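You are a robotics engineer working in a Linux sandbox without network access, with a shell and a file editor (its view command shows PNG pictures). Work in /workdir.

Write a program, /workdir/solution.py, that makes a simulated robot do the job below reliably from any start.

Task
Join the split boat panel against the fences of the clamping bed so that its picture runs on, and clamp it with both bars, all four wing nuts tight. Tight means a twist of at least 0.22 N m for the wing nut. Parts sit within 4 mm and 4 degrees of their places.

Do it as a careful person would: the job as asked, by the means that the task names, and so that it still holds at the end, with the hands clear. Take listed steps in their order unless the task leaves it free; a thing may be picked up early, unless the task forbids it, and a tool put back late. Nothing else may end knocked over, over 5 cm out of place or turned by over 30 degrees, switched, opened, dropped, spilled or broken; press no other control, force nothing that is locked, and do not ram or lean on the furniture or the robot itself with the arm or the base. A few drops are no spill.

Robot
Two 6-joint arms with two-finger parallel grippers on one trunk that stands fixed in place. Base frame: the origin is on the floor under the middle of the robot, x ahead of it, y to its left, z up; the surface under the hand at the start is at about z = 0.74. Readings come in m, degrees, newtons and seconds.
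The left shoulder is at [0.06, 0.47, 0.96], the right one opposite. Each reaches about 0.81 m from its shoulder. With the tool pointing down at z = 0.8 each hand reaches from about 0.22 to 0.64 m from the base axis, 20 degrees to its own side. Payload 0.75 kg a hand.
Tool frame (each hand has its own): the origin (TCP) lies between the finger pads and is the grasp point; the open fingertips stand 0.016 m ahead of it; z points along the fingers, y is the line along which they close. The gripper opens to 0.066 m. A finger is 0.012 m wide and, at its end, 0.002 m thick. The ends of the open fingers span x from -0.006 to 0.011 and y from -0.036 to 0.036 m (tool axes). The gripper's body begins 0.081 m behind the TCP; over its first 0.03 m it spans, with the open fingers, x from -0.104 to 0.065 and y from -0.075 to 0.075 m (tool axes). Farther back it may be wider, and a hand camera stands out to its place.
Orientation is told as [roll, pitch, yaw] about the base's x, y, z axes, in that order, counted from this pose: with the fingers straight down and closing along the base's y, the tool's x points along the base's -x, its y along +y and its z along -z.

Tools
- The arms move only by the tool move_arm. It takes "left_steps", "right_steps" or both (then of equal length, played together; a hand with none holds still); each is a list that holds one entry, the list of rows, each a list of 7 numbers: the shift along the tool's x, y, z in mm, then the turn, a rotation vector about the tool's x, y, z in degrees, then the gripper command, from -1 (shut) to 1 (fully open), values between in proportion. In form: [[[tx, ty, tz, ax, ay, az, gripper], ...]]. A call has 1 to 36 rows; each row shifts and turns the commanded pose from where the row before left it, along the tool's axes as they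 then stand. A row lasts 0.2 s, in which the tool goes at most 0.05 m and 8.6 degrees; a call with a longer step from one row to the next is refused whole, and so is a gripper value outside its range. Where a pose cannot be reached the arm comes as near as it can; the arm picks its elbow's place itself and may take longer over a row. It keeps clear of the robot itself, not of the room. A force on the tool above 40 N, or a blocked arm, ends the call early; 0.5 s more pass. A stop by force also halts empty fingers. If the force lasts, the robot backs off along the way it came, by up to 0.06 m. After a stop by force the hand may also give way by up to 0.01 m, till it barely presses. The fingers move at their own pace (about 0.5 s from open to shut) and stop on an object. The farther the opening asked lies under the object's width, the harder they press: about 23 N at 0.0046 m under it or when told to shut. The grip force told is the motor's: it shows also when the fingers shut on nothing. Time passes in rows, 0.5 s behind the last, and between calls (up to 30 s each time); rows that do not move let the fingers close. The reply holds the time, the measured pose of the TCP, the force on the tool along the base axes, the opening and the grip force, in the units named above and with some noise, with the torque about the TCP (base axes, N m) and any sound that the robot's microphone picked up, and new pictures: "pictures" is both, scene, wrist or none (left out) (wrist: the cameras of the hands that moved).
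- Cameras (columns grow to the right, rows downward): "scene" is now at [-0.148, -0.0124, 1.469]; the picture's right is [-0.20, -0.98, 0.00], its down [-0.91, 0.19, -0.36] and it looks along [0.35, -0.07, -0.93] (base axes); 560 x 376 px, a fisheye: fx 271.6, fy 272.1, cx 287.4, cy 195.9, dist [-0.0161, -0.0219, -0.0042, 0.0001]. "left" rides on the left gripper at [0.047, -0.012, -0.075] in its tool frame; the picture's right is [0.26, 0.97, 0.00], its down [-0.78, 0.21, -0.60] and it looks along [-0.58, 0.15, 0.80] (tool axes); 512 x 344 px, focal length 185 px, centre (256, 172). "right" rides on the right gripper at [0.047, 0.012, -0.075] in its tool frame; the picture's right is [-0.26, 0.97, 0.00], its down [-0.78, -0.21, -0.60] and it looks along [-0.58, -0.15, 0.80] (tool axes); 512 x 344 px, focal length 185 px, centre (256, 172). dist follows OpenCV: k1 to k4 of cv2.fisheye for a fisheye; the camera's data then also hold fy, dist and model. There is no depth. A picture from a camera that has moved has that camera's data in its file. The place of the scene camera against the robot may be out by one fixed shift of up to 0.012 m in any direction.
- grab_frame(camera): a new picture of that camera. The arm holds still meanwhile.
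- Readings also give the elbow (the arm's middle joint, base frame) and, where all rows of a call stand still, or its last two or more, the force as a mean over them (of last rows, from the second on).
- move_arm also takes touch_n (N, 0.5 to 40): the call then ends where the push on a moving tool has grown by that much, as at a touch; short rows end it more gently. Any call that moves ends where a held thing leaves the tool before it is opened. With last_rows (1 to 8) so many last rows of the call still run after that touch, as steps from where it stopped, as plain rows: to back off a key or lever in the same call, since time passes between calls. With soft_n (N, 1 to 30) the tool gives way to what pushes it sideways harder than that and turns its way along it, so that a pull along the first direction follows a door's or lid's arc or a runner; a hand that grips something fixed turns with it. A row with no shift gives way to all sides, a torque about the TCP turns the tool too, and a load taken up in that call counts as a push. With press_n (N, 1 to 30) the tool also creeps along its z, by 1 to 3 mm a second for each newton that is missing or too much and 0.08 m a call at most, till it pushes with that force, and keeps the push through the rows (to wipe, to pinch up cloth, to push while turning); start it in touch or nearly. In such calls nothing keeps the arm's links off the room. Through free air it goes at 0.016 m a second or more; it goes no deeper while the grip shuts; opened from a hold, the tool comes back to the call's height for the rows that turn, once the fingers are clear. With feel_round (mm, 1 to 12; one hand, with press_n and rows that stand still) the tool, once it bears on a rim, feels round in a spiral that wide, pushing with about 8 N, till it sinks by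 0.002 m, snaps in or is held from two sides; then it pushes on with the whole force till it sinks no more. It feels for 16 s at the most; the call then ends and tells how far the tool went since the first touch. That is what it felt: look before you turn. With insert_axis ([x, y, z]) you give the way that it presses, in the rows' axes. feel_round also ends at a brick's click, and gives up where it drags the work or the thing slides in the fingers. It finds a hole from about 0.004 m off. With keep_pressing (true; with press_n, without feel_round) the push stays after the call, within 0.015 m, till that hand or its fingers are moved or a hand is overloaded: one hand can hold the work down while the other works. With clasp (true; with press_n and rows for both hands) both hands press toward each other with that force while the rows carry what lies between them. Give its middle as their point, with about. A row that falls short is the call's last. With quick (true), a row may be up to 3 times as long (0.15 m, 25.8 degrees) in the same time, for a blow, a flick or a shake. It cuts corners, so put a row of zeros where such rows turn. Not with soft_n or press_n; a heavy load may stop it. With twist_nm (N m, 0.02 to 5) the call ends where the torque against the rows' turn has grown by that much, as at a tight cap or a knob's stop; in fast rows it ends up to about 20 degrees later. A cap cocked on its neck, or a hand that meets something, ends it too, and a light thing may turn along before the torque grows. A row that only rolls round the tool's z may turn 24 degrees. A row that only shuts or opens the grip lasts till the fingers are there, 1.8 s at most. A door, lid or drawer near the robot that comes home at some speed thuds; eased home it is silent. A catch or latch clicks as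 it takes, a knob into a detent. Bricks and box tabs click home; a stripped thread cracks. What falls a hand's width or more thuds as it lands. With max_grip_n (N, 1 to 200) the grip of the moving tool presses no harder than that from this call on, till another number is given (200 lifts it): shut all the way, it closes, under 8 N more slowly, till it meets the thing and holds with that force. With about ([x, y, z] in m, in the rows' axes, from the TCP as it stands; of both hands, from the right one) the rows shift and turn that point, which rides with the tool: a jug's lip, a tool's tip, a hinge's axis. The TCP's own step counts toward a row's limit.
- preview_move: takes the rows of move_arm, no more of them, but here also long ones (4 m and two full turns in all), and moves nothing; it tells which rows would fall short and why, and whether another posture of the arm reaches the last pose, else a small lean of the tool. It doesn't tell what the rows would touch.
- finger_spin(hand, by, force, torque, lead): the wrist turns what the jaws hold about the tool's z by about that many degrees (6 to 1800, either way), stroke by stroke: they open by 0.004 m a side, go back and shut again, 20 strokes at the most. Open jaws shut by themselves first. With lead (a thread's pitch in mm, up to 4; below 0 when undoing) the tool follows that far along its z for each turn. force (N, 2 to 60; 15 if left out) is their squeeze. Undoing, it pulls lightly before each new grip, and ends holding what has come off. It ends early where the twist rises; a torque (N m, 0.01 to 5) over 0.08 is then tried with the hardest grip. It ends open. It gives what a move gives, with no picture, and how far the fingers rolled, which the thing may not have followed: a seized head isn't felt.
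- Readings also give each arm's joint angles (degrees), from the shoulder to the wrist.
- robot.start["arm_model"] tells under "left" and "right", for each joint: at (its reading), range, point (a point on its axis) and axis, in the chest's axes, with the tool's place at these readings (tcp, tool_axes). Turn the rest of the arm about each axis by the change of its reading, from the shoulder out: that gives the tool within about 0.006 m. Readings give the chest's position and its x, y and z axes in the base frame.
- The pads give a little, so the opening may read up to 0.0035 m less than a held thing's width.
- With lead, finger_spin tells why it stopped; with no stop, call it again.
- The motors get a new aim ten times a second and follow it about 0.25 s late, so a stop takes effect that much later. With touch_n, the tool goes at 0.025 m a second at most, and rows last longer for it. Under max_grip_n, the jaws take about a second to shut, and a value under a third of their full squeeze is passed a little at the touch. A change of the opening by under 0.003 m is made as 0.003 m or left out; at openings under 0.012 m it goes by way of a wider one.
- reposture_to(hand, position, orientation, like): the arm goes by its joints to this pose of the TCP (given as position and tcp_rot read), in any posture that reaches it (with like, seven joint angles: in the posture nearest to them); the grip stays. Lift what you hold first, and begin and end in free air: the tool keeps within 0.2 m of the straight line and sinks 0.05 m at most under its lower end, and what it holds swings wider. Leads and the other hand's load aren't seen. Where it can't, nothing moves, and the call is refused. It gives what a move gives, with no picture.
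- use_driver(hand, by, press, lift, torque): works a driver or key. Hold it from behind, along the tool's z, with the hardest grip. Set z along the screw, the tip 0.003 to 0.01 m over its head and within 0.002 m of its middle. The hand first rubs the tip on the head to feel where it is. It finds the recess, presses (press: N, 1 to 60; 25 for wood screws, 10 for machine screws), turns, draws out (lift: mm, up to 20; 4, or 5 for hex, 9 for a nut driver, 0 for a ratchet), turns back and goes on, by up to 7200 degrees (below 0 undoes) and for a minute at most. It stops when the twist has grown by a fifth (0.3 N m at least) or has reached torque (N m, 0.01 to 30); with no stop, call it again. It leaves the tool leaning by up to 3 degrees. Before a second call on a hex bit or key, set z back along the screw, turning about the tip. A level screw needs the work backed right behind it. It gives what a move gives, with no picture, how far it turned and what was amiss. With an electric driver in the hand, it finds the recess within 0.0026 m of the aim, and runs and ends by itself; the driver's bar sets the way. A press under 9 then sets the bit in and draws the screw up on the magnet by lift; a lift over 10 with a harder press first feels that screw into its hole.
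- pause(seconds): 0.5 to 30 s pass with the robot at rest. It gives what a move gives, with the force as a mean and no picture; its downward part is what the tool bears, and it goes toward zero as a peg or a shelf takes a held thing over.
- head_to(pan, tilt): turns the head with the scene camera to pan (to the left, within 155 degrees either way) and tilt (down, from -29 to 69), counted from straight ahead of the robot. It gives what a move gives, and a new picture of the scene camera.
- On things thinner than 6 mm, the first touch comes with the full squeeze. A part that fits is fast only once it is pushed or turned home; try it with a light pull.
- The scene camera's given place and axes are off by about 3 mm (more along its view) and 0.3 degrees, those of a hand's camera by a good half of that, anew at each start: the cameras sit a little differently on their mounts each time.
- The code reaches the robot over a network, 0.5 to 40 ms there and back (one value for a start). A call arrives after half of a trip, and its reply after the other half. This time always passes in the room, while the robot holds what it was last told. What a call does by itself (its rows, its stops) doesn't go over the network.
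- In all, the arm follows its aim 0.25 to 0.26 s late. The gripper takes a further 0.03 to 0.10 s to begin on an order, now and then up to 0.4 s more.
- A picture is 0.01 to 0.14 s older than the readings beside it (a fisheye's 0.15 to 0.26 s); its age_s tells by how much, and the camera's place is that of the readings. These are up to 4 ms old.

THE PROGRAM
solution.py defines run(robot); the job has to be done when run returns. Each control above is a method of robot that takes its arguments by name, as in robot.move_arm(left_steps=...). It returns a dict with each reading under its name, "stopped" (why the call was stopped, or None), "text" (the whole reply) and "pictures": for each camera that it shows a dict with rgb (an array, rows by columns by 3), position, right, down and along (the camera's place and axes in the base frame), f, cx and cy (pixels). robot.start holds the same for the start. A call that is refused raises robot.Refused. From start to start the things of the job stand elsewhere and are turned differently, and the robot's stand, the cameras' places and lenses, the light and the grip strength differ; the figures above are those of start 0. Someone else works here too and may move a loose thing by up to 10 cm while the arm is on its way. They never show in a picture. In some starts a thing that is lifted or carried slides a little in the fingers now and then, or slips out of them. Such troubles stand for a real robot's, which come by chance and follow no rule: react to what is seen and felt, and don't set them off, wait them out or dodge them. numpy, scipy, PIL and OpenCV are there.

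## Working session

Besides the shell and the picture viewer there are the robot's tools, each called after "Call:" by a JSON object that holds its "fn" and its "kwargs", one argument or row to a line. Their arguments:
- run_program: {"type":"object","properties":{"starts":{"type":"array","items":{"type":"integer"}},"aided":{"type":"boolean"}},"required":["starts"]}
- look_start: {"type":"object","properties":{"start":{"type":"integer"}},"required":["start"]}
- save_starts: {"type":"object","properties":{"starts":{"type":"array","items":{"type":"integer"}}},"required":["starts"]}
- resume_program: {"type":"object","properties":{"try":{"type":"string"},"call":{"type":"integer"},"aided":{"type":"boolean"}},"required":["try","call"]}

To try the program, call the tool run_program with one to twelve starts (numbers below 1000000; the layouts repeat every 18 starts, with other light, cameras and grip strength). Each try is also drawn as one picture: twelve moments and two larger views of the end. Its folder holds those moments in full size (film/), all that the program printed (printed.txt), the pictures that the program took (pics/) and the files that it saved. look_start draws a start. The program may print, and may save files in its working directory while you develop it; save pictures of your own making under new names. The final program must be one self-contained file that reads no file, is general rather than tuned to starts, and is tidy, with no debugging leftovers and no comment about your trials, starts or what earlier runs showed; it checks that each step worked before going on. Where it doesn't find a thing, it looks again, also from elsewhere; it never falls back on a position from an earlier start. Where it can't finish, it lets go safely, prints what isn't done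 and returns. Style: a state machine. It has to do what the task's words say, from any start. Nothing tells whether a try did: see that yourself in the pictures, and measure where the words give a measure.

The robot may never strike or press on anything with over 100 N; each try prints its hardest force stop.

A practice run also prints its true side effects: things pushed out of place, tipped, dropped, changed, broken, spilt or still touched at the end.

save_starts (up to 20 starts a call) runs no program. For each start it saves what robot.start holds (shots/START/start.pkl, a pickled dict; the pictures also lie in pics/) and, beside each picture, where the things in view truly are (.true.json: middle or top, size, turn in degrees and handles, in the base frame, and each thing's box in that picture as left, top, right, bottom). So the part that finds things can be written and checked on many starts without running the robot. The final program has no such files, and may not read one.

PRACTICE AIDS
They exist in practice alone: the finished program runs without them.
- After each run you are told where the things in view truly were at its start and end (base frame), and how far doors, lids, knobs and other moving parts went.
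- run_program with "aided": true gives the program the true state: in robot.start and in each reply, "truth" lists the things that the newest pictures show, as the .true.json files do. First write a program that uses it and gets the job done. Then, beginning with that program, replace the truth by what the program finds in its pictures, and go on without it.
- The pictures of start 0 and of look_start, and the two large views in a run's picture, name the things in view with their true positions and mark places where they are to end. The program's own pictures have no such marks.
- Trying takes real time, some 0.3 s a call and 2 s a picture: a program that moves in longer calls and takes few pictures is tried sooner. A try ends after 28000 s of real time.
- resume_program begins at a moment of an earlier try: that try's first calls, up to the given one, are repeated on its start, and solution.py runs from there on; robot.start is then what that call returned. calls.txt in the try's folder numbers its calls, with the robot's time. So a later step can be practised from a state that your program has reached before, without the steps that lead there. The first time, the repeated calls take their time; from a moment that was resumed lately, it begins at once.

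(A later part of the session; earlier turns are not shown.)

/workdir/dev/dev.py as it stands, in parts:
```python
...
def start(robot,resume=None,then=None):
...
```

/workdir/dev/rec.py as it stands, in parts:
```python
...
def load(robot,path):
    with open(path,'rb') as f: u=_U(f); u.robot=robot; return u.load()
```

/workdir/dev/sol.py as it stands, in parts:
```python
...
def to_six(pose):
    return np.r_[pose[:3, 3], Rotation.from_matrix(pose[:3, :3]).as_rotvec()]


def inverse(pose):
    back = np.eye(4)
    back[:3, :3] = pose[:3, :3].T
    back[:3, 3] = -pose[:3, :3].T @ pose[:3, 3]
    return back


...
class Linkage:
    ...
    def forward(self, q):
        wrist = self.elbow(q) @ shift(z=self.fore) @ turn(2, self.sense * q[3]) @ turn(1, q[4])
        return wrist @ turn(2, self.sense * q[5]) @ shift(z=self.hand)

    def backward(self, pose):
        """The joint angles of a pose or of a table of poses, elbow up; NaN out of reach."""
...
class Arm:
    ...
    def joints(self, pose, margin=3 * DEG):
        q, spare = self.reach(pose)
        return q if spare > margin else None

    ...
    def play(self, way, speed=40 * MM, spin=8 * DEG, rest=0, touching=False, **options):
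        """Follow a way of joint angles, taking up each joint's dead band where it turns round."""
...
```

```bash
cd /workdir; cat dev/dev.py; cat dev/rp.py; cat dev/q5.py; cat dev/lg.sh dev/sm.sh; cat solution.py; ls runs | tail -20; nproc; free -g
```

```text
"dev-only: tracing and checkpoints around the real program"
from dbg import *
from rec import *
import os
def P(p): return '(%.1f,%.1f,%.1f|%.1f/%.1f)'%(*p[:3,3]/MM,heading(p[:3,0])/DEG,np.arccos(np.clip(p[2,2],-1,1))/DEG)
ROBOT=[None]
def say(*a): r=ROBOT[0]; print('%4d %5.0f'%(r.n,r.t),*a)
def trace(cls,name,before=None,after=None):
    f=getattr(cls,name)
    def g(s,*a,**k):
        if before: before(s,*a,**k)
        r=f(s,*a,**k)
        if after: after(s,r,*a,**k)
        return r
    g.__name__=name; setattr(cls,name,g)
def truth(job,kind):
    r=ROBOT[0]; T=getattr(r,'truth',{}); bed=T.get('clamping bed')
    if not bed: return ''
    b=np.r_[bed[0]['centre'][:2],.752]
    return ' TRUE '+' '.join('(%d,%d,%d|%d/%d)'%(*np.round((np.array(x['centre'])-b)/MM),x['yaw'],x.get('tilt',0)) for x in T.get(kind,[]))
LAST={}
_fit=sol.fit_pose
def fit_pose(*a,**k):
    f=_fit(*a,**k); LAST['fit']=f; LAST.setdefault('shares',[]).append(f.share); return f
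sol.fit_pose=fit_pose
def F(): f=LAST['fit']; return 's%.2f n%d'%(f.share,f.count)
def install():
    trace(Lookout,'identify',after=lambda s,r,v,T:say('identify',*[t.name[:3]+(P(t.pose) if t.known else '?') for t in T]))
    trace(Lookout,'track',after=lambda s,r,t,*a:say('  track',t.name,P(t.pose),F(),truth(s,t.name)))
    trace(Lookout,'register',after=lambda s,r,*a:say('  register',to_six(LAST['fit'].pose)*[1e3,1e3,1e3,57,57,57],F()))
    def mg0(s,arm,*a): LAST['grip']=arm.load.grip
    trace(Lookout,'measure_grip',mg0,lambda s,r,arm,*a:say('  grip change',to_six(shift(*-PAD)@arm.load.grip@inverse(LAST['grip'])@shift(*PAD))*[1e3,1e3,1e3,57,57,57],F(),'w %.1f'%(arm.width/MM),P(arm.pose@arm.load.grip),truth(s,arm.load.name)))
    def pl(s,r,t,g):
        pose=t.pose; out=[]
        for st in r[1]: out.append('%s w%d %d>%d %s'%(st.arm.side[0],st.hold.width/MM,lean_of(pose@st.hold.pose)/DEG,lean_of(st.release@st.hold.pose)/DEG,P(st.release))); pose=st.rest
        say('plan',t.name,P(t.pose),'%.1f'%r[0],' ; '.join(out))
    trace(Planner,'plan',after=pl)
    trace(Hands,'let_go',lambda s,arm,rest,*a:say('  let go',P(arm.pose@arm.load.grip)))
    trace(Hands,'push',lambda s,t,p,w,d,b:say('push',t.name,w,'%.1f'%(d/MM)),lambda s,r,*a:say('  by',r.side,'lean %d'%(lean_of(r.pose)/DEG)))
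    trace(Arm,'settle',after=lambda s,r,g,*a,**k:VERBOSE and say('    settle',(s.pose[:3,3]-g[:3,3])/MM,'%.1f'%(apart(s.pose,g)[1]/DEG)))
    def ck(job):
        for a in job.hands.arms: assert not a.load
        save(job,ROBOT[0],'c%d'%ROBOT[0].n)
    trace(Job,'choose',ck)
    def rec(s):
        say('recover',F()); LAST['troubles']=LAST.get('troubles',0)+1
        if LAST['troubles']>CAP['troubles']: raise RuntimeError('dev cap')
    trace(Job,'recover',rec)
    def late(*a,**k):
        LAST.setdefault('t0',ROBOT[0].t)
        if ROBOT[0].t-LAST['t0']>CAP['time']: raise RuntimeError('dev time cap')
    trace(Cell,'look',late)
    trace(Arm,'take_aim',after=lambda s,r,g,p,*a:VERBOSE and say('    aimed',((s.finely(g,p)-s.q)[3:]*s.linkage.hand/MM)))
    trace(Arm,'dip',lambda s,p,h,*a,**k:LAST.update(z=carry(s.pose,p)),lambda s,r,p,h,*a,**k:VERBOSE and say('    dip from',LAST['z']/MM,'asked %.1f got'%(h/MM),carry(s.pose,p)/MM,'F',s.force,'w %.1f'%(s.width/MM)))
    trace(Clamper,'guide',after=lambda s,r,arm,poses,*a:say('    guide asked',P(poses[-1]),'got',P(arm.pose@arm.load.grip),'F',arm.force,'tw %.2f'%arm.twist))
    trace(Arm,'roll',after=lambda s,r,a,*b,**k:VERBOSE and say('    roll %.0f -> %.1f lead %.1f tw %.2f'%(a/DEG,s.rolled/DEG,(s.command-s.q)[5]*s.linkage.sense/DEG,s.twist),carry(s.pose,FINGERTIPS)/MM,'w %.1f'%(s.width/MM)))
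    trace(Clamper,'find_wings',after=lambda s,r,arm,n:say('  wings',P(n.pose),'s%.2f'%max(LAST['shares'][-12:]),'lean %d'%(lean_of(arm.pose)/DEG),arm.side,truth(s,n.name)))
    trace(Clamper,'turn_nut',after=lambda s,r,n,**k:say('TURNED',stud_under(n),n.strokes))
    trace(Lookout,'follow_bench',after=lambda s,r,m:say('  bench moved',P(m),F(),'now',inverse(s.base)[:2,3]/MM,getattr(ROBOT[0],'truth',{}).get('clamping bed',[{}])[0].get('centre')))
    trace(Arm,'haul',after=lambda s,r,g:say('  hauled',s.side,(s.pose[:3,3]-g[:3,3])/MM,'lean %d'%(lean_of(s.pose)/DEG)))
CAP=dict(troubles=7,time=2300)
VERBOSE=True
install()
def start(robot,resume=None,then=None):
    with recorded(robot) as robot:
        ROBOT[0]=robot
        if resume:
            job=load(robot,'/workdir/runs/%s/c%d.ck'%resume); robot.n=resume[1]
            job.state=job.choose; job.failed=None
            (then or Job.run)(job)
        else: Job(robot).run()
        say('END')
"dev-only: replays the replies of an earlier run, for looking into the vision"
import dev, json
from dev import *
class Replay(Rec):
    def __init__(s,run,n=0):
        s.run='/workdir/runs/'+run; s.log={x[0]:x for x in pickle.load(open(s.run+'/log.pkl','rb'))[1]}; s.n=n; s.t=0; s.truth={}
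        calls=[k for k,x in sorted(s.log.items()) if x[1] in('grab_frame','head_to')]; files=sorted(glob.glob(s.run+'/pics/*.png'),key=lambda f:int(os.path.basename(f).split('_')[0]))
        s.files=dict(zip(calls[::-1],files[::-1]))
    def reply(s,n):
        _,name,kw,r=s.log[n]; r={**(s.log[max(k for k in s.log if k<=n and 'time_s' in s.log[k][3])][3]),**r}; r['pictures']={}; s.t=r.get('time_s',0)
        for f in [s.files[n]] if n in s.files else []:
            side=f[:-4].split('_')[-1]; p=json.load(open(f[:-4]+'.json')); p['rgb']=cv2.imread(f)[...,::-1].copy(); r['pictures'][side]=p
        if r.get('truth') and r['pictures']:
            t=r['truth']; t=t['things'] if isinstance(t,dict) else t
            for k in {x['name'] for x in t}: s.truth[k]=[x for x in t if x['name']==k]
        return r
    def __getattr__(s,name):
        def g(**kw):
            s.n+=1; assert s.log[s.n][1]==name,(s.n,name,s.log[s.n][1]); return s.reply(s.n)
        return g
def at(run,n,ck=None):
    "the job of the last checkpoint before call n, with the arms as at call n"
    r=Replay(run,n); ROBOT[0]=r
    ck=ck or max(k for k in (int(os.path.basename(f)[1:-3]) for f in glob.glob(r.run+'/c*.ck')) if k<=n)
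    job=load(r,r.run+'/c%d.ck'%ck)
    for a in job.hands.arms: a.take(r.reply(n))
    return job
def view(job,n):
    r=ROBOT[0]; rep=r.reply(n); side=list(rep['pictures'])[0]; arm=job.hands.arms[side=='right']; arm.take(rep); r.n=n-1
    return arm,job.hands.look(arm)
def looks(run,a,b):
    r=Replay(run); return [n for n in range(a,b+1) if n in r.log and r.log[n][1]=='grab_frame']
def show(ims,cols=2,scale=1): cv2.imwrite('/workdir/v/a.png',mont([np.ascontiguousarray(i[::-1,::-1]) for i in ims],cols,scale))
import pickle,glob,sys
for d in sorted(glob.glob('/workdir/runs/%s_*'%sys.argv[1])):
    k0=0
    for n,name,kw,r in pickle.load(open(d+'/log.pkl','rb'))[1]:
        odd={k:v for k,v in r.items() if ('short' in k or 'short' in str(v)[:300]) and k!='truth'}
        if odd and k0<5: k0+=1; s=[k for k in kw if 'steps' in k][0]; print(d[-2:],n,len(kw[s][0]),r[s[:-5]+'joint angles'],r[s[:-5]+'position'],str(odd)[:230])
# sh dev/lg.sh RUN a b [width]
awk -v a=$2 -v b=$3 '{n=($1=="#")?$2:$1} n+0>0{c=n+0} c>=a&&c<=b' /workdir/runs/$1/out.txt | grep -v ' roll [-]*[12][0-9][0-9] ' | uniq | sed 's/; the commanded pose.*//; s/  */ /g' | cut -c1-${4:-190}
# summary of runs: sh dev/sm.sh 031 042
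for n in $(seq -f %03g $1 ${2:-$1}); do for d in /workdir/runs/${n}_*; do s=${d##*start}; echo "== ${d##*/} L$((s%18)) $(tail -1 $d/out.txt) T=$(grep -c TURNED $d/out.txt)"; grep -A1 'Trouble:' $d/out.txt | grep -v '^--' | grep -v '^sol' | awk '/^Trouble/{t=$0;next} {print "  ",$1,$2,t}' | cut -c1-150; grep 'Error\|END\|Not done\|joined and' $d/out.txt | grep -v raise| cut -c1-200; done; done
import sys; sys.path.insert(0,'/workdir/dev')
import dev
from dev import *
def run(robot):
    sys.stdout=open('out.txt','w',buffering=1)
    arms=dict(l=Arm(robot,'left'),r=Arm(robot,'right'))
    for a in arms.values():
        a.play([a.linkage.backward(aim(a.linkage.shoulder + (0.3, 0, 0.05), 0, 0))],rest=1)
    def prev(arm,qs,g):
        P=[arm.linkage.forward(q) for q in qs]
        rows=[[*(s[:3]/MM).tolist(),*(s[3:]/DEG).tolist(),g] for s in (to_six(inverse(a)@b) for a,b in zip(P,P[1:]))]
        return robot.preview_move(**{arm.side+'_steps':[rows]})['text']
    for s,w,q in (('l',.041,(72.1,54,76.7,-42.4,76.4,-56.2)),('l',.04,(49.6,28,116,0.8,45.7,-40.5)),('r',.046,(72.9,65,45.7,1.8,54.4,139.5)),('r',.062,(28.3,-2,153,-37.4,34.4,-130.2))):
        arm=arms[s]; q=np.array(q)*DEG; up=q-np.eye(6)[1]*15*DEG
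        qs=[*np.linspace(arm.command,up,16),*np.linspace(up,q,16)[1:]]
        for g in (-1,2*w/.066-1): print(s,g,prev(arm,qs,g))
    arm=arms['l']; arm.opening=.041; q=np.array((72.1,52,76.7,-42.4,76.4,-56.2))*DEG
    for k in range(2):
        arm.play([q-np.eye(6)[1]*15*DEG]); r=arm.play([q]); print(r['text'],r['stopped'],[k for k in r if k!='truth'])
        r=arm.send([arm.command]*3); print(r['text'])
        r=arm.send([arm.command,arm.command-np.eye(6)[1]*5*DEG]); print(r['text'])
        arm.play([q-np.eye(6)[1]*15*DEG]); q=np.array((49.6,26,116,0.8,45.7,-40.5))*DEG
025_start41
026_start41
027_start41
028_start41
029_start41
030_start41
031_start54
031_start55
031_start57
031_start58
031_start59
031_start61
031_start62
031_start63
031_start65
031_start66
031_start68
031_start69
032_start69
033_start69
2
               total        used        free      shared  buff/cache   available
Mem:               3           0           3           0           0           3
Swap:              0           0           0
```

```bash
cd /workdir; cat dev/rec.py; cat dev/q1.py; cat layouts.txt | head -60; cat runs/032*/printed.txt | head -40; cat runs/033*/printed.txt | head -40
```

```text
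"dev-only: records everything that passes between the program and the robot"
import pickle, cv2, numpy as np, sys, contextlib, traceback, time
class Rec:
    def __init__(s,robot):
        s._r=robot; s.start=robot.start; s.Refused=robot.Refused; s.log=[]; s.tag=''; s.n=0; s.t=0; s.truth={}
    def __getattr__(s,name):
        f=getattr(s._r,name)
        def g(**kw):
            r=f(**kw); s.n+=1; s.log.append((s.n,name,kw,{k:v for k,v in r.items() if k not in('pictures','text')}))
            if r.get('truth') and r.get('pictures'):
                t=r['truth']; t=t['things'] if isinstance(t,dict) else t
                for n in {x['name'] for x in t}: s.truth[n]=[x for x in t if x['name']==n]
            odd=[l for l in r.get('text','').split('\n') if l and not l.startswith(('left','right','chest','head p','time_s','pictures','taken'))]
            if odd or r.get('stopped'): print('   #',s.n,r.get('stopped'),odd)
            if 'time_s' in r: s.t=r['time_s']
            return r
        return g
@contextlib.contextmanager
def recorded(robot):
    r=Rec(robot); r.extra={}; old=sys.stdout; sys.stdout=open('out.txt','w',buffering=1); t=time.time()
    try: yield r
    except Exception: traceback.print_exc(file=sys.stdout)
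    finally:
        print('real',round(time.time()-t),'cpu',round(time.process_time()))
        sys.stdout=old; pickle.dump((None,r.log,r.extra),open('log.pkl','wb'))
def things(rep,name):
    t=rep['truth']; t=t['things'] if isinstance(t,dict) else t
    return [x for x in t if x['name']==name]
def precal(c,run):
    "dev shortcut: reuse the calibration of an earlier run of the same start"
    k=pickle.load(open('/workdir/runs/%s/log.pkl'%run,'rb'))[2]; c.set_base(k['base'])
    for a,(o,m) in zip(c.arms,k['arms']): a.offsets,a.mount=o,m
import copyreg, io
class _P(pickle.Pickler):
    def persistent_id(s,o):
        import sol
        if isinstance(o,Rec): return 'robot'
        for k,m in models().items():
            if o is m: return k
def models():
    import sol
    return dict(NUT=sol.NUT,BAR=sol.BAR,BENCH=sol.BENCH,SURROUNDS=sol.SURROUNDS,**{n:m for n,(m,_) in sol.PIECES.items()})
class _U(pickle.Unpickler):
    def persistent_load(s,k): return s.robot if k=='robot' else models()[k]
def save(o,robot,name):
    with open(name+'.ck','wb') as f: _P(f).dump(o)
def load(robot,path):
    with open(path,'rb') as f: u=_U(f); u.robot=robot; return u.load()
import pickle,sys,numpy as np
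np.set_printoptions(precision=2,suppress=True,linewidth=200)
run,side,a,b=sys.argv[1],sys.argv[2],int(sys.argv[3]),int(sys.argv[4])
for n,name,kw,r in pickle.load(open('/workdir/runs/%s/log.pkl'%run,'rb'))[1]:
    if a<=n<=b and side+'_position' in r:
        rows=np.array(kw.get(side+'_steps',[[[0]*7]])[0])
        print(n,name,len(rows),rows[:,:6].sum(0),'g%.2f'%rows[-1,6],{k:v for k,v in kw.items() if 'steps' not in k},'|t',r['time_s'],np.array(r[side+'_position'])*1000,r[side+'_joint angles'],'F',r[side+'_contact_force'],'w',r[side+'_width'],(r.get('stopped') or '')[:40])
--- 0 [0.3541, 0.3037, 1.0502] [0.3522, -0.0302, 0.9662] [-11.8, 68.8]
   blue work t-shirt [0.482, 0.602, 0.784]
   clamp leaflet  [0.736, 0.15, 0.873] -91.0 0 [0.74, 1.005] 
   clamp work boa [0.443, 0.055, 0.749] -90.0 0 [0.74, 0.759] 
   clamping bar   [0.318, -0.105, 0.762] -90.0 0 [0.752, 0.772] 
   clamping bar   [0.318, 0.215, 0.762] -90.0 0 [0.752, 0.772] 
   clamping bed   [0.473, 0.055, 0.786] -90.0 0 [0.752, 0.821] 
   red sail piece [0.478, 0.266, 0.762] -90.0 0 [0.752, 0.772] 
   sprig piece    [0.478, 0.352, 0.762] -90.0 0 [0.752, 0.772] 
   sun piece      [0.474, -0.245, 0.762] 92.0 0 [0.752, 0.772] 
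   white sail pie [0.478, -0.15, 0.762] -90.0 0 [0.752, 0.772] 
   wing nut       [0.421, -0.339, 0.761] 8.0 90 [0.752, 0.77] 
   wing nut       [0.425, 0.469, 0.749] -86.0 90 [0.734, 0.765] 
   wing nut       [0.493, -0.329, 0.761] -166.0 90 [0.752, 0.77] 
   wing nut       [0.594, 0.426, 0.761] 48.0 90 [0.752, 0.77] 
--- 1 [0.3712, 0.2483, 1.0064] [0.2794, -0.0786, 1.0651] [-22.7, 68.8]
   blue work t-shirt [0.482, 0.552, 0.784]
   clamp work boa [0.443, 0.005, 0.749] -90.0 0 [0.74, 0.759] 
   clamping bar   [0.31, -0.134, 0.762] 83.0 0 [0.752, 0.772] 
   clamping bar   [0.318, 0.165, 0.762] -90.0 0 [0.752, 0.772] 
   clamping bed   [0.473, 0.005, 0.786] -90.0 0 [0.752, 0.821] 
   red sail piece [0.491, 0.189, 0.762] -88.0 0 [0.752, 0.772] 
   sprig piece    [0.478, 0.302, 0.762] -90.0 0 [0.752, 0.772] 
   sun piece      [0.478, -0.283, 0.762] -90.0 0 [0.752, 0.772] 
   white sail pie [0.478, -0.2, 0.762] -90.0 0 [0.752, 0.772] 
   wing nut       [0.336, -0.33, 0.761] -153.0 90 [0.752, 0.77] 
   wing nut       [0.457, 0.386, 0.761] 77.0 90 [0.752, 0.77] 
   wing nut       [0.543, 0.39, 0.761] -70.0 90 [0.752, 0.77] 
--- 2 [0.3773, 0.2716, 1.0096] [0.3501, -0.0506, 0.9974] [21.6, 58.8]
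   blue work t-shirt [0.482, 0.603, 0.784]
   clamp leaflet  [0.737, 0.006, 0.873] -90.0 0 [0.74, 1.005] 
   clamp work boa [0.443, 0.055, 0.749] -90.0 0 [0.74, 0.759] 
   clamping bar   [0.301, 0.331, 0.762] 98.0 0 [0.752, 0.772] 
   clamping bar   [0.318, -0.105, 0.762] -90.0 0 [0.752, 0.772] 
   clamping bed   [0.473, 0.055, 0.786] -90.0 0 [0.752, 0.821] 
   red sail piece [0.478, 0.266, 0.762] -90.0 0 [0.752, 0.772] 
   sprig piece    [0.478, 0.352, 0.762] -90.0 0 [0.752, 0.772] 
   sun piece      [0.573, -0.347, 0.762] -172.0 0 [0.752, 0.772] 
   white sail pie [0.478, -0.15, 0.762] -90.0 0 [0.752, 0.772] 
   wing nut       [0.397, 0.462, 0.752] 1.0 73 [0.74, 0.764] 
   wing nut       [0.413, -0.31, 0.764] -90.0 0 [0.752, 0.776] 
   wing nut       [0.473, -0.318, 0.761] 123.0 90 [0.752, 0.77] 
--- 3 [0.3217, 0.1483, 1.018] [0.329, -0.1309, 1.0312] [9.8, 39.2]
   clamp work boa [0.493, -0.045, 0.749] -90.0 0 [0.74, 0.759] 
   clamping bar   [0.314, 0.164, 0.753] -89.0 90 [0.74, 0.766] 
   clamping bar   [0.368, -0.205, 0.762] -90.0 0 [0.752, 0.772] 
   clamping bed   [0.523, -0.045, 0.786] -90.0 0 [0.752, 0.821] 
   red sail piece [0.518, 0.179, 0.762] -84.0 0 [0.752, 0.772] 
   sprig piece    [0.528, 0.252, 0.762] -90.0 0 [0.752, 0.772] 
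   sun piece      [0.528, -0.334, 0.762] -90.0 0 [0.752, 0.772] 
   white sail pie [0.528, -0.25, 0.762] -90.0 0 [0.752, 0.772] 
   wing nut       [0.391, -0.437, 0.761] 23.0 90 [0.752, 0.77] 
   wing nut       [0.455, 0.339, 0.761] -100.0 90 [0.752, 0.77] 
   wing nut       [0.527, 0.318, 0.761] 57.0 90 [0.752, 0.77] 
   wing nut       [0.583, -0.398, 0.761] -63.0 90 [0.752, 0.77] 
--- 4 [0.322, 0.1487, 1.0473] [0.3806, -0.1736, 0.9958] [11.3, 42.4]
   clamp leaflet  [0.686, 0.038, 0.873] -83.0 0 [0.74, 1.005] 
   clamp work boa [0.393, -0.045, 0.749] -90.0 0 [0.74, 0.759] 
   clamping bar   [0.238, 0.171, 0.761] 108.0 12 [0.74, 0.782] 
   clamping bar   [0.268, -0.205, 0.762] -90.0 0 [0.752, 0.772] 
```

```bash
cd /workdir; cut -c1-400 runs/033_start69/out.txt | head -70; python3 dev/q5.py 031
```

```text
l -1 every row is in reach
l 0.24242424242424243 every row is in reach
l -1 every row is in reach
l 0.21212121212121215 every row is in reach
r -1 right hand would fall short: row 27, 28, 29, 30 (row 27: the arm would meet the robot's body; short by 0.009 m and 1.0 degrees; no clear posture reaches the last pose from here; it does with the tool turned by [28.0, 11.0, 5.0] degrees about the base axes)
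r 0.3939393939393938 right hand would fall short: row 27, 28, 29, 30 (row 27: the arm would meet the robot's body; short by 0.009 m and 1.0 degrees; no clear posture reaches the last pose from here; it does with the tool turned by [28.0, 11.0, 5.0] degrees about the base axes)
r -1 right hand would fall short: row 28, 29, 30 (row 28: the arm would meet the robot's body; short by 0.007 m and 2.0 degrees; no clear posture reaches the last pose from here; it does with the tool turned by [-12.0, 8.0, -5.0] degrees about the base axes)
r 0.8787878787878787 right hand would fall short: row 28, 29, 30 (row 28: the arm would meet the robot's body; short by 0.007 m and 2.0 degrees; no clear posture reaches the last pose from here; it does with the tool turned by [-12.0, 8.0, -5.0] degrees about the base axes)
time_s: 11.0
left_position: [0.3293, 0.0737, 0.7768]
left_tcp_rot: [-7.1, 44.8, -151.3]
left_contact_force: [-3.1, 11.3, 10.3]
left_moment: [-0.09, 0.07, -0.12]
left_width: 0.041
left_finger_force: 0.4
left_joint angles: [71.9, 51.6, 0.0, 75.9, -43.1, 76.8, -56.9]
left_elbow: [0.1439, 0.2112, 1.1]
right_position: [0.3618, -0.4667, 1.0092]
right_tcp_rot: [0.5, -0.1, 0.0]
right_contact_force: [10.6, 0.5, 3.6]
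right_moment: [-0.07, 0.23, -0.02]
right_width: 0.0659
right_finger_force: 0.1
right_joint angles: [0.3, -9.9, 0.0, 110.8, 0.5, 79.1, 0.2]
right_elbow: [0.067, -0.4701, 1.2658]
left joints allow a turn about the tool's z of: [0.0, -230.0]
chest position: [0.0, 0.0001, 0.9602]
chest axes: [[1.0, 0.0, 0.0001], [0.0, 1.0, 0.0], [-0.0001, 0.0, 1.0]]
head pan, tilt: [-26.1, 49.5] None ['stopped', 'text', 'time_s', 'left_position', 'left_tcp_rot', 'left_contact_force', 'left_moment', 'left_width', 'left_finger_force', 'left_joint angles', 'left_elbow', 'right_position', 'right_tcp_rot', 'right_contact_force', 'right_moment', 'right_width', 'right_finger_force', 'right_joint angles', 'right_elbow', "left joints allow a turn about the tool's z of
time_s: 11.9
left_position: [0.3295, 0.0737, 0.7768]
left_tcp_rot: [-7.1, 44.9, -151.3]
left_contact_force: [-3.2, 11.8, 10.0]
left_mean force: [-3.45, 11.2, 10.58]
left_moment: [-0.1, 0.09, -0.12]
left_width: 0.041
left_finger_force: 0.2
left_joint angles: [71.9, 51.6, 0.0, 75.9, -43.2, 76.8, -56.9]
left_elbow: [0.145, 0.211, 1.1001]
right_position: [0.3618, -0.4667, 1.0092]
right_tcp_rot: [0.5, -0.1, 0.0]
right_contact_force: [10.5, 0.7, 3.2]
right_mean force: [10.24, 0.62, 3.35]
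right_moment: [-0.07, 0.22, -0.03]
right_width: 0.0659
right_finger_force: 0.1
right_joint angles: [0.3, -9.9, 0.0, 110.8, 0.5, 79.1, 0.2]
right_elbow: [0.067, -0.4701, 1.2658]
left joints allow a turn about the tool's z of: [0.0, -230.0]
chest position: [0.0, 0.0001, 0.9602]
chest axes: [[1.0, 0.0, 0.0001], [0.0, 1.0, 0.0], [-0.0001, 0.0, 1.0]]
head pan, tilt: [-26.1, 49.5]
time_s: 12.6
left_position: [0.3294, 0.068, 0.7912]
left_tcp_rot: [-4.7, 44.1, -149.3]
left_contact_force: [0.6, 0.4, -5.1]
left_moment: [-0.16, 0.14, -0.04]
left_width: 0.041
left_finger_force: 0.1
left_joint angles: [71.9, 49.9, 0.0, 75.6, -42.6, 77.0, -56.9]
left_elbow: [0.1429, 0.2151, 1.1079]
right_position: [0.3618, -0.4667, 1.0092]
right_tcp_rot: [0.5, -0.1, 0.0]
right_contact_force: [10.3, 0.4, 2.8]
right_moment: [-0.07, 0.21, -0.03]
right_width: 0.0659
right_finger_force: 0.1
right_joint angles: [0.3, -9.9, 0.0, 110.8, 0.5, 79.1, 0.2]
right_elbow: [0.067, -0.4701, 1.2658]
left joints allow a turn about the tool's z of: [10.0, -230.0]
57 748 29 [33.2, -4.5, 0.0, 152.6, -46.4, 36.6, -124.6] [0.282, -0.4273, 0.8293] {'right hand out of reach, approached as far as the arm can': "row 21 (row 21: the arm would meet the robot's body; short by 0.001 m and 6.0 degrees)"}
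57 750 15 [28.3, -4.2, 0.0, 152.7, -37.4, 34.4, -130.2] [0.2722, -0.4337, 0.8206] {'right hand out of reach, approached as far as the arm can': "row 2 (row 2: the arm would meet the robot's body; short by 0.008 m and 6.0 degrees)"}
57 751 13 [28.3, -4.1, 0.0, 152.7, -37.4, 34.4, -129.9] [0.2721, -0.4338, 0.8202] {'right hand out of reach, approached as far as the arm can': "row 1 (row 1: the arm would meet the robot's body; short by 0.038 m and 6.0 degrees)"}
57 757 8 [46.3, 5.7, 0.0, 150.4, -48.8, 40.0, -57.0] [0.2646, -0.3954, 0.8039] {'right hand out of reach, approached as far as the arm can': "row 4 (row 4: the arm would meet the robot's body; short by 0.007 m and 7.0 degrees)"}
58 186 3 [72.9, 60.8, 0.0, 45.8, 1.8, 54.4, 139.5] [0.2441, 0.1467, 0.78] {'right hand out of reach, approached as far as the arm can': "row 2 (row 2: the arm would meet the robot's body; short by 0.005 m and 0.0 degrees)"}
58 187 2 [72.9, 60.9, 0.0, 45.7, 1.8, 54.4, 139.5] [0.2441, 0.1468, 0.7799] {'right hand out of reach, approached as far as the arm can': "row 1 (row 1: the arm would meet the robot's body; short by 0.009 m and 1.0 degrees)"}
58 660 3 [73.5, 59.1, 0.0, 48.9, 0.1, 53.0, 141.2] [0.2411, 0.142, 0.781] {'right hand out of reach, approached as far as the arm can': "row 2 (row 2: the arm would meet the robot's body; short by 0.009 m and 0.0 degrees)"}
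58 661 2 [73.5, 59.1, 0.0, 48.9, 0.1, 53.0, 141.2] [0.2411, 0.142, 0.781] {'right hand out of reach, approached as far as the arm can': "row 1 (row 1: the arm would meet the robot's body; short by 0.011 m and 0.0 degrees)"}
68 269 11 [84.4, 12.7, 0.0, 130.7, -52.9, 51.8, -89.1] [0.214, 0.1828, 0.8428] {'left hand out of reach, approached as far as the arm can': "row 8 (row 8: the arm would meet the robot's body; short by 0.007 m and 7.0 degrees)"}
69 272 3 [72.1, 48.2, 0.0, 76.7, -42.3, 76.6, -56.2] [0.328, 0.0676, 0.7993] {'left hand out of reach, approached as far as the arm can': "row 1 (row 1: the arm would meet the robot's body; short by 0.005 m and 0.0 degrees)"}
69 273 3 [72.1, 48.2, 0.0, 76.7, -42.4, 76.4, -56.2] [0.3281, 0.0672, 0.7989] {'left hand out of reach, approached as far as the arm can': "row 1 (row 1: the arm would meet the robot's body; short by 0.006 m and 1.0 degrees)"}
69 274 3 [72.1, 48.2, 0.0, 76.7, -42.4, 76.4, -56.2] [0.3281, 0.0672, 0.7989] {'left hand out of reach, approached as far as the arm can': "row 1 (row 1: the arm would meet the robot's body; short by 0.008 m and 1.0 degrees)"}
69 275 19 [72.1, 48.2, 0.0, 76.7, -42.4, 76.4, -56.2] [0.3281, 0.0672, 0.7989] {'left hand out of reach, approached as far as the arm can': "row 1 (row 1: the arm would meet the robot's body; short by 0.025 m and 2.0 degrees)"}
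69 277 23 [57.6, 50.5, 0.0, 15.2, -25.0, 61.6, 3.1] [0.4951, -0.0769, 1.1224] {'left hand out of reach, approached as far as the arm can': 'row 8 (row 8: the arm is stretched; short by 0.009 m and 1.0 degrees)'}
```

```bash
cd /workdir; ls runs/031_start69 | grep -v ck | head; ls runs/031_start69/film; sh dev/lg.sh 031_start69 255 280
```

```text
calls.txt
film
film.png
log.pkl
out.txt
pics
printed.txt
solution.py
00_0s.png
01_26s.png
02_47s.png
03_79s.png
04_107s.png
05_156s.png
06_186s.png
07_232s.png
08_290s.png
09_364s.png
10_429s.png
11_508s.png
 255 446 settle [-0.61 1.62 -1.46] 0.6
 256 447 settle [ 0.35 -0.04 -0.66] 0.1
 257 449 let go (-149.6,329.7,9.1|-0.0/90.0)
 259 451 plan wing nut (-149.6,329.7,9.3|0.0/90.0) 10.7 l w42 40>25 (-150.0,195.0,3.8|180.0/24.0) ; r w18 9>9 (-55.0,115.0,69.0|-45.0/0.0)
 259 451 plan wing nut (5.8,406.2,7.2|-170.8/135.8) inf 
 263 459 identify win(-147.7,329.5,9.9|-1.5/90.6)
 263 459 plan wing nut (-147.7,329.5,9.9|-1.5/90.6) 11.0 l w42 21>46 (-150.0,195.0,3.8|120.0/24.0) ; r w18 10>10 (-55.0,115.0,69.0|135.0/0.0)
 263 459 plan wing nut (5.8,406.2,7.2|-170.8/135.8) inf 
 263 459 plan wing nut (-147.7,329.5,9.9|-1.5/90.6) 11.0 l w42 21>46 (-150.0,195.0,3.8|120.0/24.0) ; r w18 10>10 (-55.0,115.0,69.0|135.0/0.0)
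 265 464 track wing nut (-148.8,328.9,9.5|1.5/91.4) s0.86 n108 TRUE (1,414,-4|-169/118) (-151,317,9|-1/90) (-62,-391,9|-179/90)
 266 466 settle [-0.6 0.37 0.82] 0.6
 267 467 settle [ 0.18 -0.47 -1.33] 0.3
 271 477 register [ 0.87 0.32 2.34 -0.44 -0.2 0. ] s0.59 n286
 271 477 grip change [ 0.32 -0. 0.38 0.7 1.02 -0.73] s0.83 n114 w 41.0 (-146.4,196.5,34.6|121.7/22.6) TRUE (1,414,-4|-169/118) (-143,198,46|124/24) (-62,-391,9|-179/90)
Trouble: the left hand is held up.
 274 479 recover s0.83 n114
Trouble: the left hand is held up.
 279 489 recover s0.83 n114
```

View /workdir/runs/031_start69/film/10_429s.png

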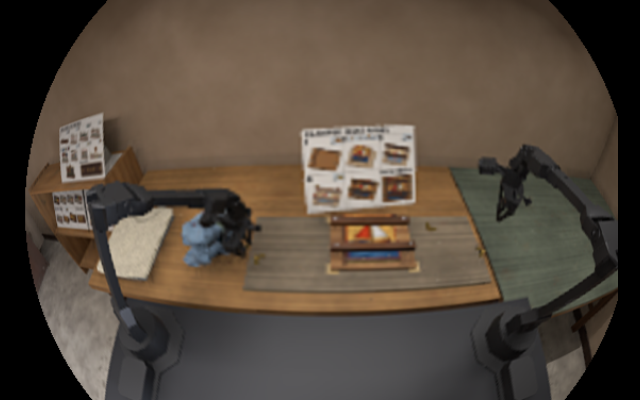

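```bash
cd /workdir; python3 dev/q1.py 031_start69 left 264 279 | cut -c1-260; python3 dev/q1.py 031_start69 right 270 273 | cut -c1-260; python3 - <<'E'
import pickle
for n,name,kw,r in pickle.load(open('/workdir/runs/031_start69/log.pkl','rb'))[1]:
    if n in(270,272): print(n,kw if n==272 else '',{k:v for k,v in r.items() if k!='truth'})
E
```

```text
264 move_arm 11 [ 51.79   8.25  20.32  13.45 -55.44  34.44] g0.88 {} |t 464.4 [327.4 151.8 820.5] [52.6, 36.7, 0.0, 84.9, -5.7, 78.3, 145.5] F [-7.2, 10.2, 1.5] w 0.0619 
266 move_arm 4 [-5.71  1.02 35.98 -1.95 -1.13 -2.9 ] g0.88 {} |t 465.7 [322.1 166.6 792. ] [51.8, 38.6, 0.0, 88.3, -5.4, 74.7, 147.3] F [1.3, -3.2, 4.6] w 0.0619 
267 move_arm 3 [-0.19 -2.69 18.4   0.24 -0.12 -0.73] g0.88 {} |t 466.8 [321.7 172.5 773.3] [51.3, 40.2, 0.0, 89.8, -5.6, 71.8, 148.1] F [1.8, -2.8, 3.8] w 0.0619 
268 move_arm 1 [0. 0. 0. 0. 0. 0.] g-1.00 {} |t 468.3 [322.3 173.4 772.9] [51.3, 40.1, 0.0, 89.9, -5.8, 71.6, 148.1] F [6.1, -10.2, 8.6] w 0.041 
269 move_arm 3 [ -9.43   0.96 -45.7    1.38   2.2    0.2 ] g-1.00 {} |t 469.4 [321.9 173.7 802.1] [51.3, 36.3, 0.0, 90.3, -5.7, 74.5, 147.8] F [-1.2, 0.4, -6.8] w 0.041 
270 move_arm 33 [-29.6  -31.83 -34.22 -16.96 -22.25 230.63] g-1.00 {} |t 476.7 [327.   69.2 802.4] [72.1, 48.0, 0.0, 76.6, -42.0, 77.4, -56.2] F [-1.0, 11.6, 2.0] w 0.041 
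272 move_arm 3 [-16.49  -2.62  13.63  -0.85  -1.39   1.2 ] g-1.00 {} |t 477.5 [328.   67.6 799.3] [72.1, 48.2, 0.0, 76.7, -42.3, 76.6, -56.2] F [3.4, -2.9, 3.8] w 0.041 
273 move_arm 3 [-12.3   -2.47   9.29  -0.54  -1.24   0.67] g-1.00 {} |t 478.2 [328.1  67.2 798.9] [72.1, 48.2, 0.0, 76.7, -42.4, 76.4, -56.2] F [2.9, -2.7, 4.5] w 0.041 
274 move_arm 3 [-11.7   -3.38   9.16  -0.39  -1.18   0.63] g-1.00 {} |t 478.9 [328.1  67.2 798.9] [72.1, 48.2, 0.0, 76.7, -42.4, 76.4, -56.2] F [3.2, -3.2, 4.1] w 0.041 
275 move_arm 19 [  51.97   -0.67  -13.68    6.42  -47.43 -101.05] g-1.00 {} |t 479.9 [328.1  67.2 798.9] [72.1, 48.2, 0.0, 76.7, -42.4, 76.4, -56.2] F [4.8, -5.2, 2.2] w 0.041 
276 move_arm 25 [-232.41  125.28 -111.27    9.05  -54.21 -106.88] g-1.00 {} |t 485.5 [ 402.8 -126.9  909.4] [66.0, 55.7, 0.0, 37.1, -25.0, 56.2, 24.2] F [-4.5, 11.4, -2.1] w 0.041 
277 move_arm 23 [-311.37  396.77 -172.38  -35.02  -44.2    38.58] g-1.00 {} |t 487.6 [ 495.1  -76.9 1122.4] [57.6, 50.5, 0.0, 15.2, -25.0, 61.6, 3.1] F [-5.0, 7.1, -1.8] w 0.041 
278 move_arm 36 [-310.18  500.86   -8.82  -13.24  -45.32   83.67] g-1.00 {} |t 488.5 [ 518.6  -60.  1129.5] [54.3, 51.2, 0.0, 12.5, -21.1, 61.6, -3.0] F [-0.8, 0.6, -0.3] w 0.041 
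279 move_arm 1 [0. 0. 0. 0. 0. 0.] g-1.00 {} |t 489.2 [ 518.5  -60.  1129.5] [54.3, 51.2, 0.0, 12.5, -21.1, 61.6, -3.1] F [-1.0, 1.8, -1.5] w 0.041 
270 move_arm 1 [0 0 0 0 0 0] g0.00 {} |t 476.7 [ 356.8 -468.6 1011.7] [-0.2, -11.3, 0.0, 111.8, 0.7, 78.9, -61.0] F [9.7, 0.5, 1.5] w 0.0353 
272 move_arm 1 [0 0 0 0 0 0] g0.00 {} |t 477.5 [ 356.8 -468.6 1011.7] [-0.2, -11.3, 0.0, 111.8, 0.7, 78.9, -61.0] F [8.7, 1.0, 1.8] w 0.0353 
273 move_arm 1 [0 0 0 0 0 0] g0.00 {} |t 478.2 [ 356.8 -468.6 1011.7] [-0.2, -11.3, 0.0, 111.8, 0.7, 78.9, -61.0] F [9.1, 0.8, 0.9] w 0.0353 
270  {'stopped': None, 'time_s': 476.7, 'left_position': [0.327, 0.0692, 0.8024], 'left_tcp_rot': [-3.3, 43.7, -147.4], 'left_contact_force': [-1.0, 11.6, 2.0], 'left_mean force': [-1.78, 11.71, 2.4], 'left_moment': [-0.26, 0.1, 0.21], 'left_width': 0.041, 'left_finger_force': 22.4, 'left_joint angles': [72.1, 48.0, 0.0, 76.6, -42.0, 77.4, -56.2], 'left_elbow': [0.141, 0.2201, 1.117], 'right_position': [0.3568, -0.4686, 1.0117], 'right_tcp_rot': [-0.3, -1.0, 60.6], 'right_contact_force': [9.7, 0.5, 1.5], 'right_mean force': [9.02, 0.53, 1.11], 'right_moment': [-0.08, -0.23, 0.0], 'right_width': 0.0353, 'right_finger_force': 0.0, 'right_joint angles': [-0.2, -11.3, 0.0, 111.8, 0.7, 78.9, -61.0], 'right_elbow': [0.0588, -0.4699, 1.266], "left joints allow a turn about the tool's z of": [0.0, -230.0], 'chest position': [0.0001, 0.0001, 0.9602], 'chest axes': [[1.0, 0.0, 0.0], [0.0, 1.0, 0.0], [0.0, 0.0, 1.0]], 'head pan, tilt': [0.0, 45.0]}
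272 {'left_steps': [[[-9.257080311596887, -2.72311368369782, 7.901551240938942, -0.2566552490504826, -0.7611627537712675, 0.6918189860367052, -1.0], [-7.230766539475741, 0.10627380156064126, 5.732182503667471, -0.5946159729613109, -0.6240385953637515, 0.5115652734500487, -1.0], [0.0, 0.0, 0.0, 0.0, 0.0, 0.0, -1.0]]]} {'stopped': None, 'time_s': 477.5, 'left_position': [0.328, 0.0676, 0.7993], 'left_tcp_rot': [-3.0, 43.6, -147.8], 'left_contact_force': [3.4, -2.9, 3.8], 'left_moment': [0.07, 0.29, 0.34], 'left_width': 0.041, 'left_finger_force': 21.9, 'left_joint angles': [72.1, 48.2, 0.0, 76.7, -42.3, 76.6, -56.2], 'left_elbow': [0.1411, 0.219, 1.1149], 'left hand out of reach, approached as far as the arm can': "row 1 (row 1: the arm would meet the robot's body; short by 0.005 m and 0.0 degrees)", 'right_position': [0.3568, -0.4686, 1.0117], 'right_tcp_rot': [-0.3, -1.0, 60.6], 'right_contact_force': [8.7, 1.0, 1.8], 'right_moment': [-0.09, -0.21, 0.0], 'right_width': 0.0353, 'right_finger_force': 0.1, 'right_joint angles': [-0.2, -11.3, 0.0, 111.8, 0.7, 78.9, -61.0], 'right_elbow': [0.0588, -0.4699, 1.266], "left joints allow a turn about the tool's z of": [0.0, -230.0], 'chest position': [0.0001, 0.0001, 0.9602], 'chest axes': [[1.0, 0.0, 0.0], [0.0, 1.0, 0.0], [0.0, 0.0, 1.0]], 'head pan, tilt': [0.0, 45.0]}
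```

```bash
cd /workdir; cat > solution.py <<'E'
import sys; sys.path.insert(0,'/workdir/dev')
import dev,re
from dev import *
def run(robot):
    arms=dict(l=Arm(robot,'left'),r=Arm(robot,'right'))
    for a in arms.values():
        a.play([a.linkage.backward(aim(a.linkage.shoulder + (0.3, 0, 0.05), 0, 0))],rest=1)
    robot.head_to(pan=0,tilt=45)
    def prev(arm,qs,g):
        P=[arm.linkage.forward(q) for q in qs]
        rows=[[*(s[:3]/MM).tolist(),*(s[3:]/DEG).tolist(),g] for s in (to_six(inverse(a)@b) for a,b in zip(P,P[1:]))]
        return robot.preview_move(**{arm.side+'_steps':[rows]})['text']
    rng=np.random.default_rng(0); out=[]; t0=time.time()
    while len(out)<700 and time.time()-t0<450:
        s='lr'[len(out)%2]; arm=arms[s]
        p=np.array([rng.uniform(.17,.42),rng.uniform(-.55,.55),rng.uniform(.745,.85)])
        q=arm.joints(aim(p,rng.uniform(-np.pi,np.pi),rng.uniform(0,62)*DEG,rng.uniform(-np.pi,np.pi)))
        if q is None: continue
        up=q-np.eye(6)[1]*25*DEG
        qs=[*np.linspace(arm.command,up,12),*np.linspace(up,q,26)[1:]]
        try: out.append((s,qs,prev(arm,qs,-1)))
        except robot.Refused as e: print(e)
    pickle.dump((out,{k:v for k,v in robot.start.items() if k!='pictures'}),open('map.pkl','wb'))
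    print(len(out),time.time()-t0)
E
python3 - <<'E'
import sys; sys.path.insert(0,'/workdir/dev')
from rp import *
from scipy.spatial.transform import Rotation as R
L={x[0]:x for x in pickle.load(open('/workdir/runs/031_start69/log.pkl','rb'))[1]}
for n in (272,273,274,275,276):
    r=L[n-1][3] if 'left_tcp_rot' in L[n-1][3] else L[n-2][3]
    M=R.from_euler('xyz',r['left_tcp_rot'],degrees=True).as_matrix()@DOWN[:3,:3]
    print(n,M@L[n][2]['left_steps'][0][0][:3],M@L[n][2]['left_steps'][0][0][3:6],M[:,2],M[:,0])
E
```

```text
272 [ -2.85   1.95 -11.99] [-0.21  0.81 -0.64] [ 0.55  0.42 -0.72] [0.61 0.39 0.69]
273 [-1.93  0.55 -7.55] [-0.33  0.55 -0.41] [ 0.55  0.41 -0.72] [0.61 0.39 0.69]
274 [-2.04  1.   -7.28] [-0.28  0.54 -0.34] [ 0.55  0.41 -0.72] [0.61 0.39 0.69]
275 [ 0.18 -3.24 27.24] [-1.71 -1.11  0.44] [ 0.55  0.41 -0.72] [0.61 0.39 0.69]
276 [-5.22 -6.26 -2.83] [-2.89 -0.52  3.49] [ 0.55  0.41 -0.72] [0.61 0.39 0.69]
```

Call:
{"fn": "run_program", "kwargs": {
  "starts": [69]
}}

```text
start 69: the program ran to its end; ended at 14 s after 703 calls; force stops 0; side effects: none; picture: runs/034_start69/film.png
truly, at the start (base frame, m): sun piece middle [0.585, -0.505, 0.762], turned 4.0 degrees; red sail piece middle [0.478, 0.066, 0.762], turned -90.0 degrees; white sail piece middle [0.421, -0.395, 0.762], turned 23.0 degrees; sprig piece middle [0.576, 0.172, 0.762], turned -108.0 degrees; clamping bar middle [0.319, 0.087, 0.762], turned 91.0 degrees; clamping bar middle [0.318, -0.305, 0.762], turned -90.0 degrees; wing nut middle [0.475, 0.27, 0.75], turned -169.0 degrees; wing nut middle [0.532, -0.367, 0.761], turned 41.0 degrees; wing nut middle [0.401, 0.218, 0.761], turned -31.0 degrees; wing nut middle [0.412, -0.535, 0.761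], turned -179.0 degrees; clamping bed middle [0.473, -0.145, 0.786], turned -90.0 degrees; clamp work board middle [0.443, -0.145, 0.749], turned -90.0 degrees; clamp leaflet middle [0.742, -0.125, 0.873], turned -82.0 degrees
truly, at the end (base frame, m): sun piece middle [0.585, -0.505, 0.762], turned 4.0 degrees; red sail piece middle [0.478, 0.066, 0.762], turned -90.0 degrees; white sail piece middle [0.421, -0.395, 0.762], turned 23.0 degrees; sprig piece middle [0.576, 0.172, 0.762], turned -108.0 degrees; clamping bar middle [0.319, 0.087, 0.762], turned 91.0 degrees; clamping bar middle [0.318, -0.305, 0.762], turned -90.0 degrees; wing nut middle [0.532, -0.367, 0.761], turned 41.0 degrees; wing nut middle [0.401, 0.218, 0.761], turned -31.0 degrees; wing nut middle [0.412, -0.535, 0.761], turned -179.0 degrees; blue work t-shirt middle [0.482, 0.402, 0.784], its own corners (two of the hem, then the upper outer ends) [[0.576, 0.41, 0.744], [0.472, 0.383, 0.742], [0.563, 0.531, 0.752], [0.551, 0.343, 0.741]], the middle of its top edge [0.372, 0.434, 0.744], 12% lying open; folded work t-shirt middle [0.463, 0.746, 0.769], turned -89.0 degrees; folded work t-shirt middle [0.48, 0.751, 0.749], turned -91.0 degrees; clamping bed middle [0.473, -0.145, 0.786], turned -90.0 degrees; clamp work board middle [0.443, -0.145, 0.749], turned -90.0 degrees
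700 109.7771725654602
```

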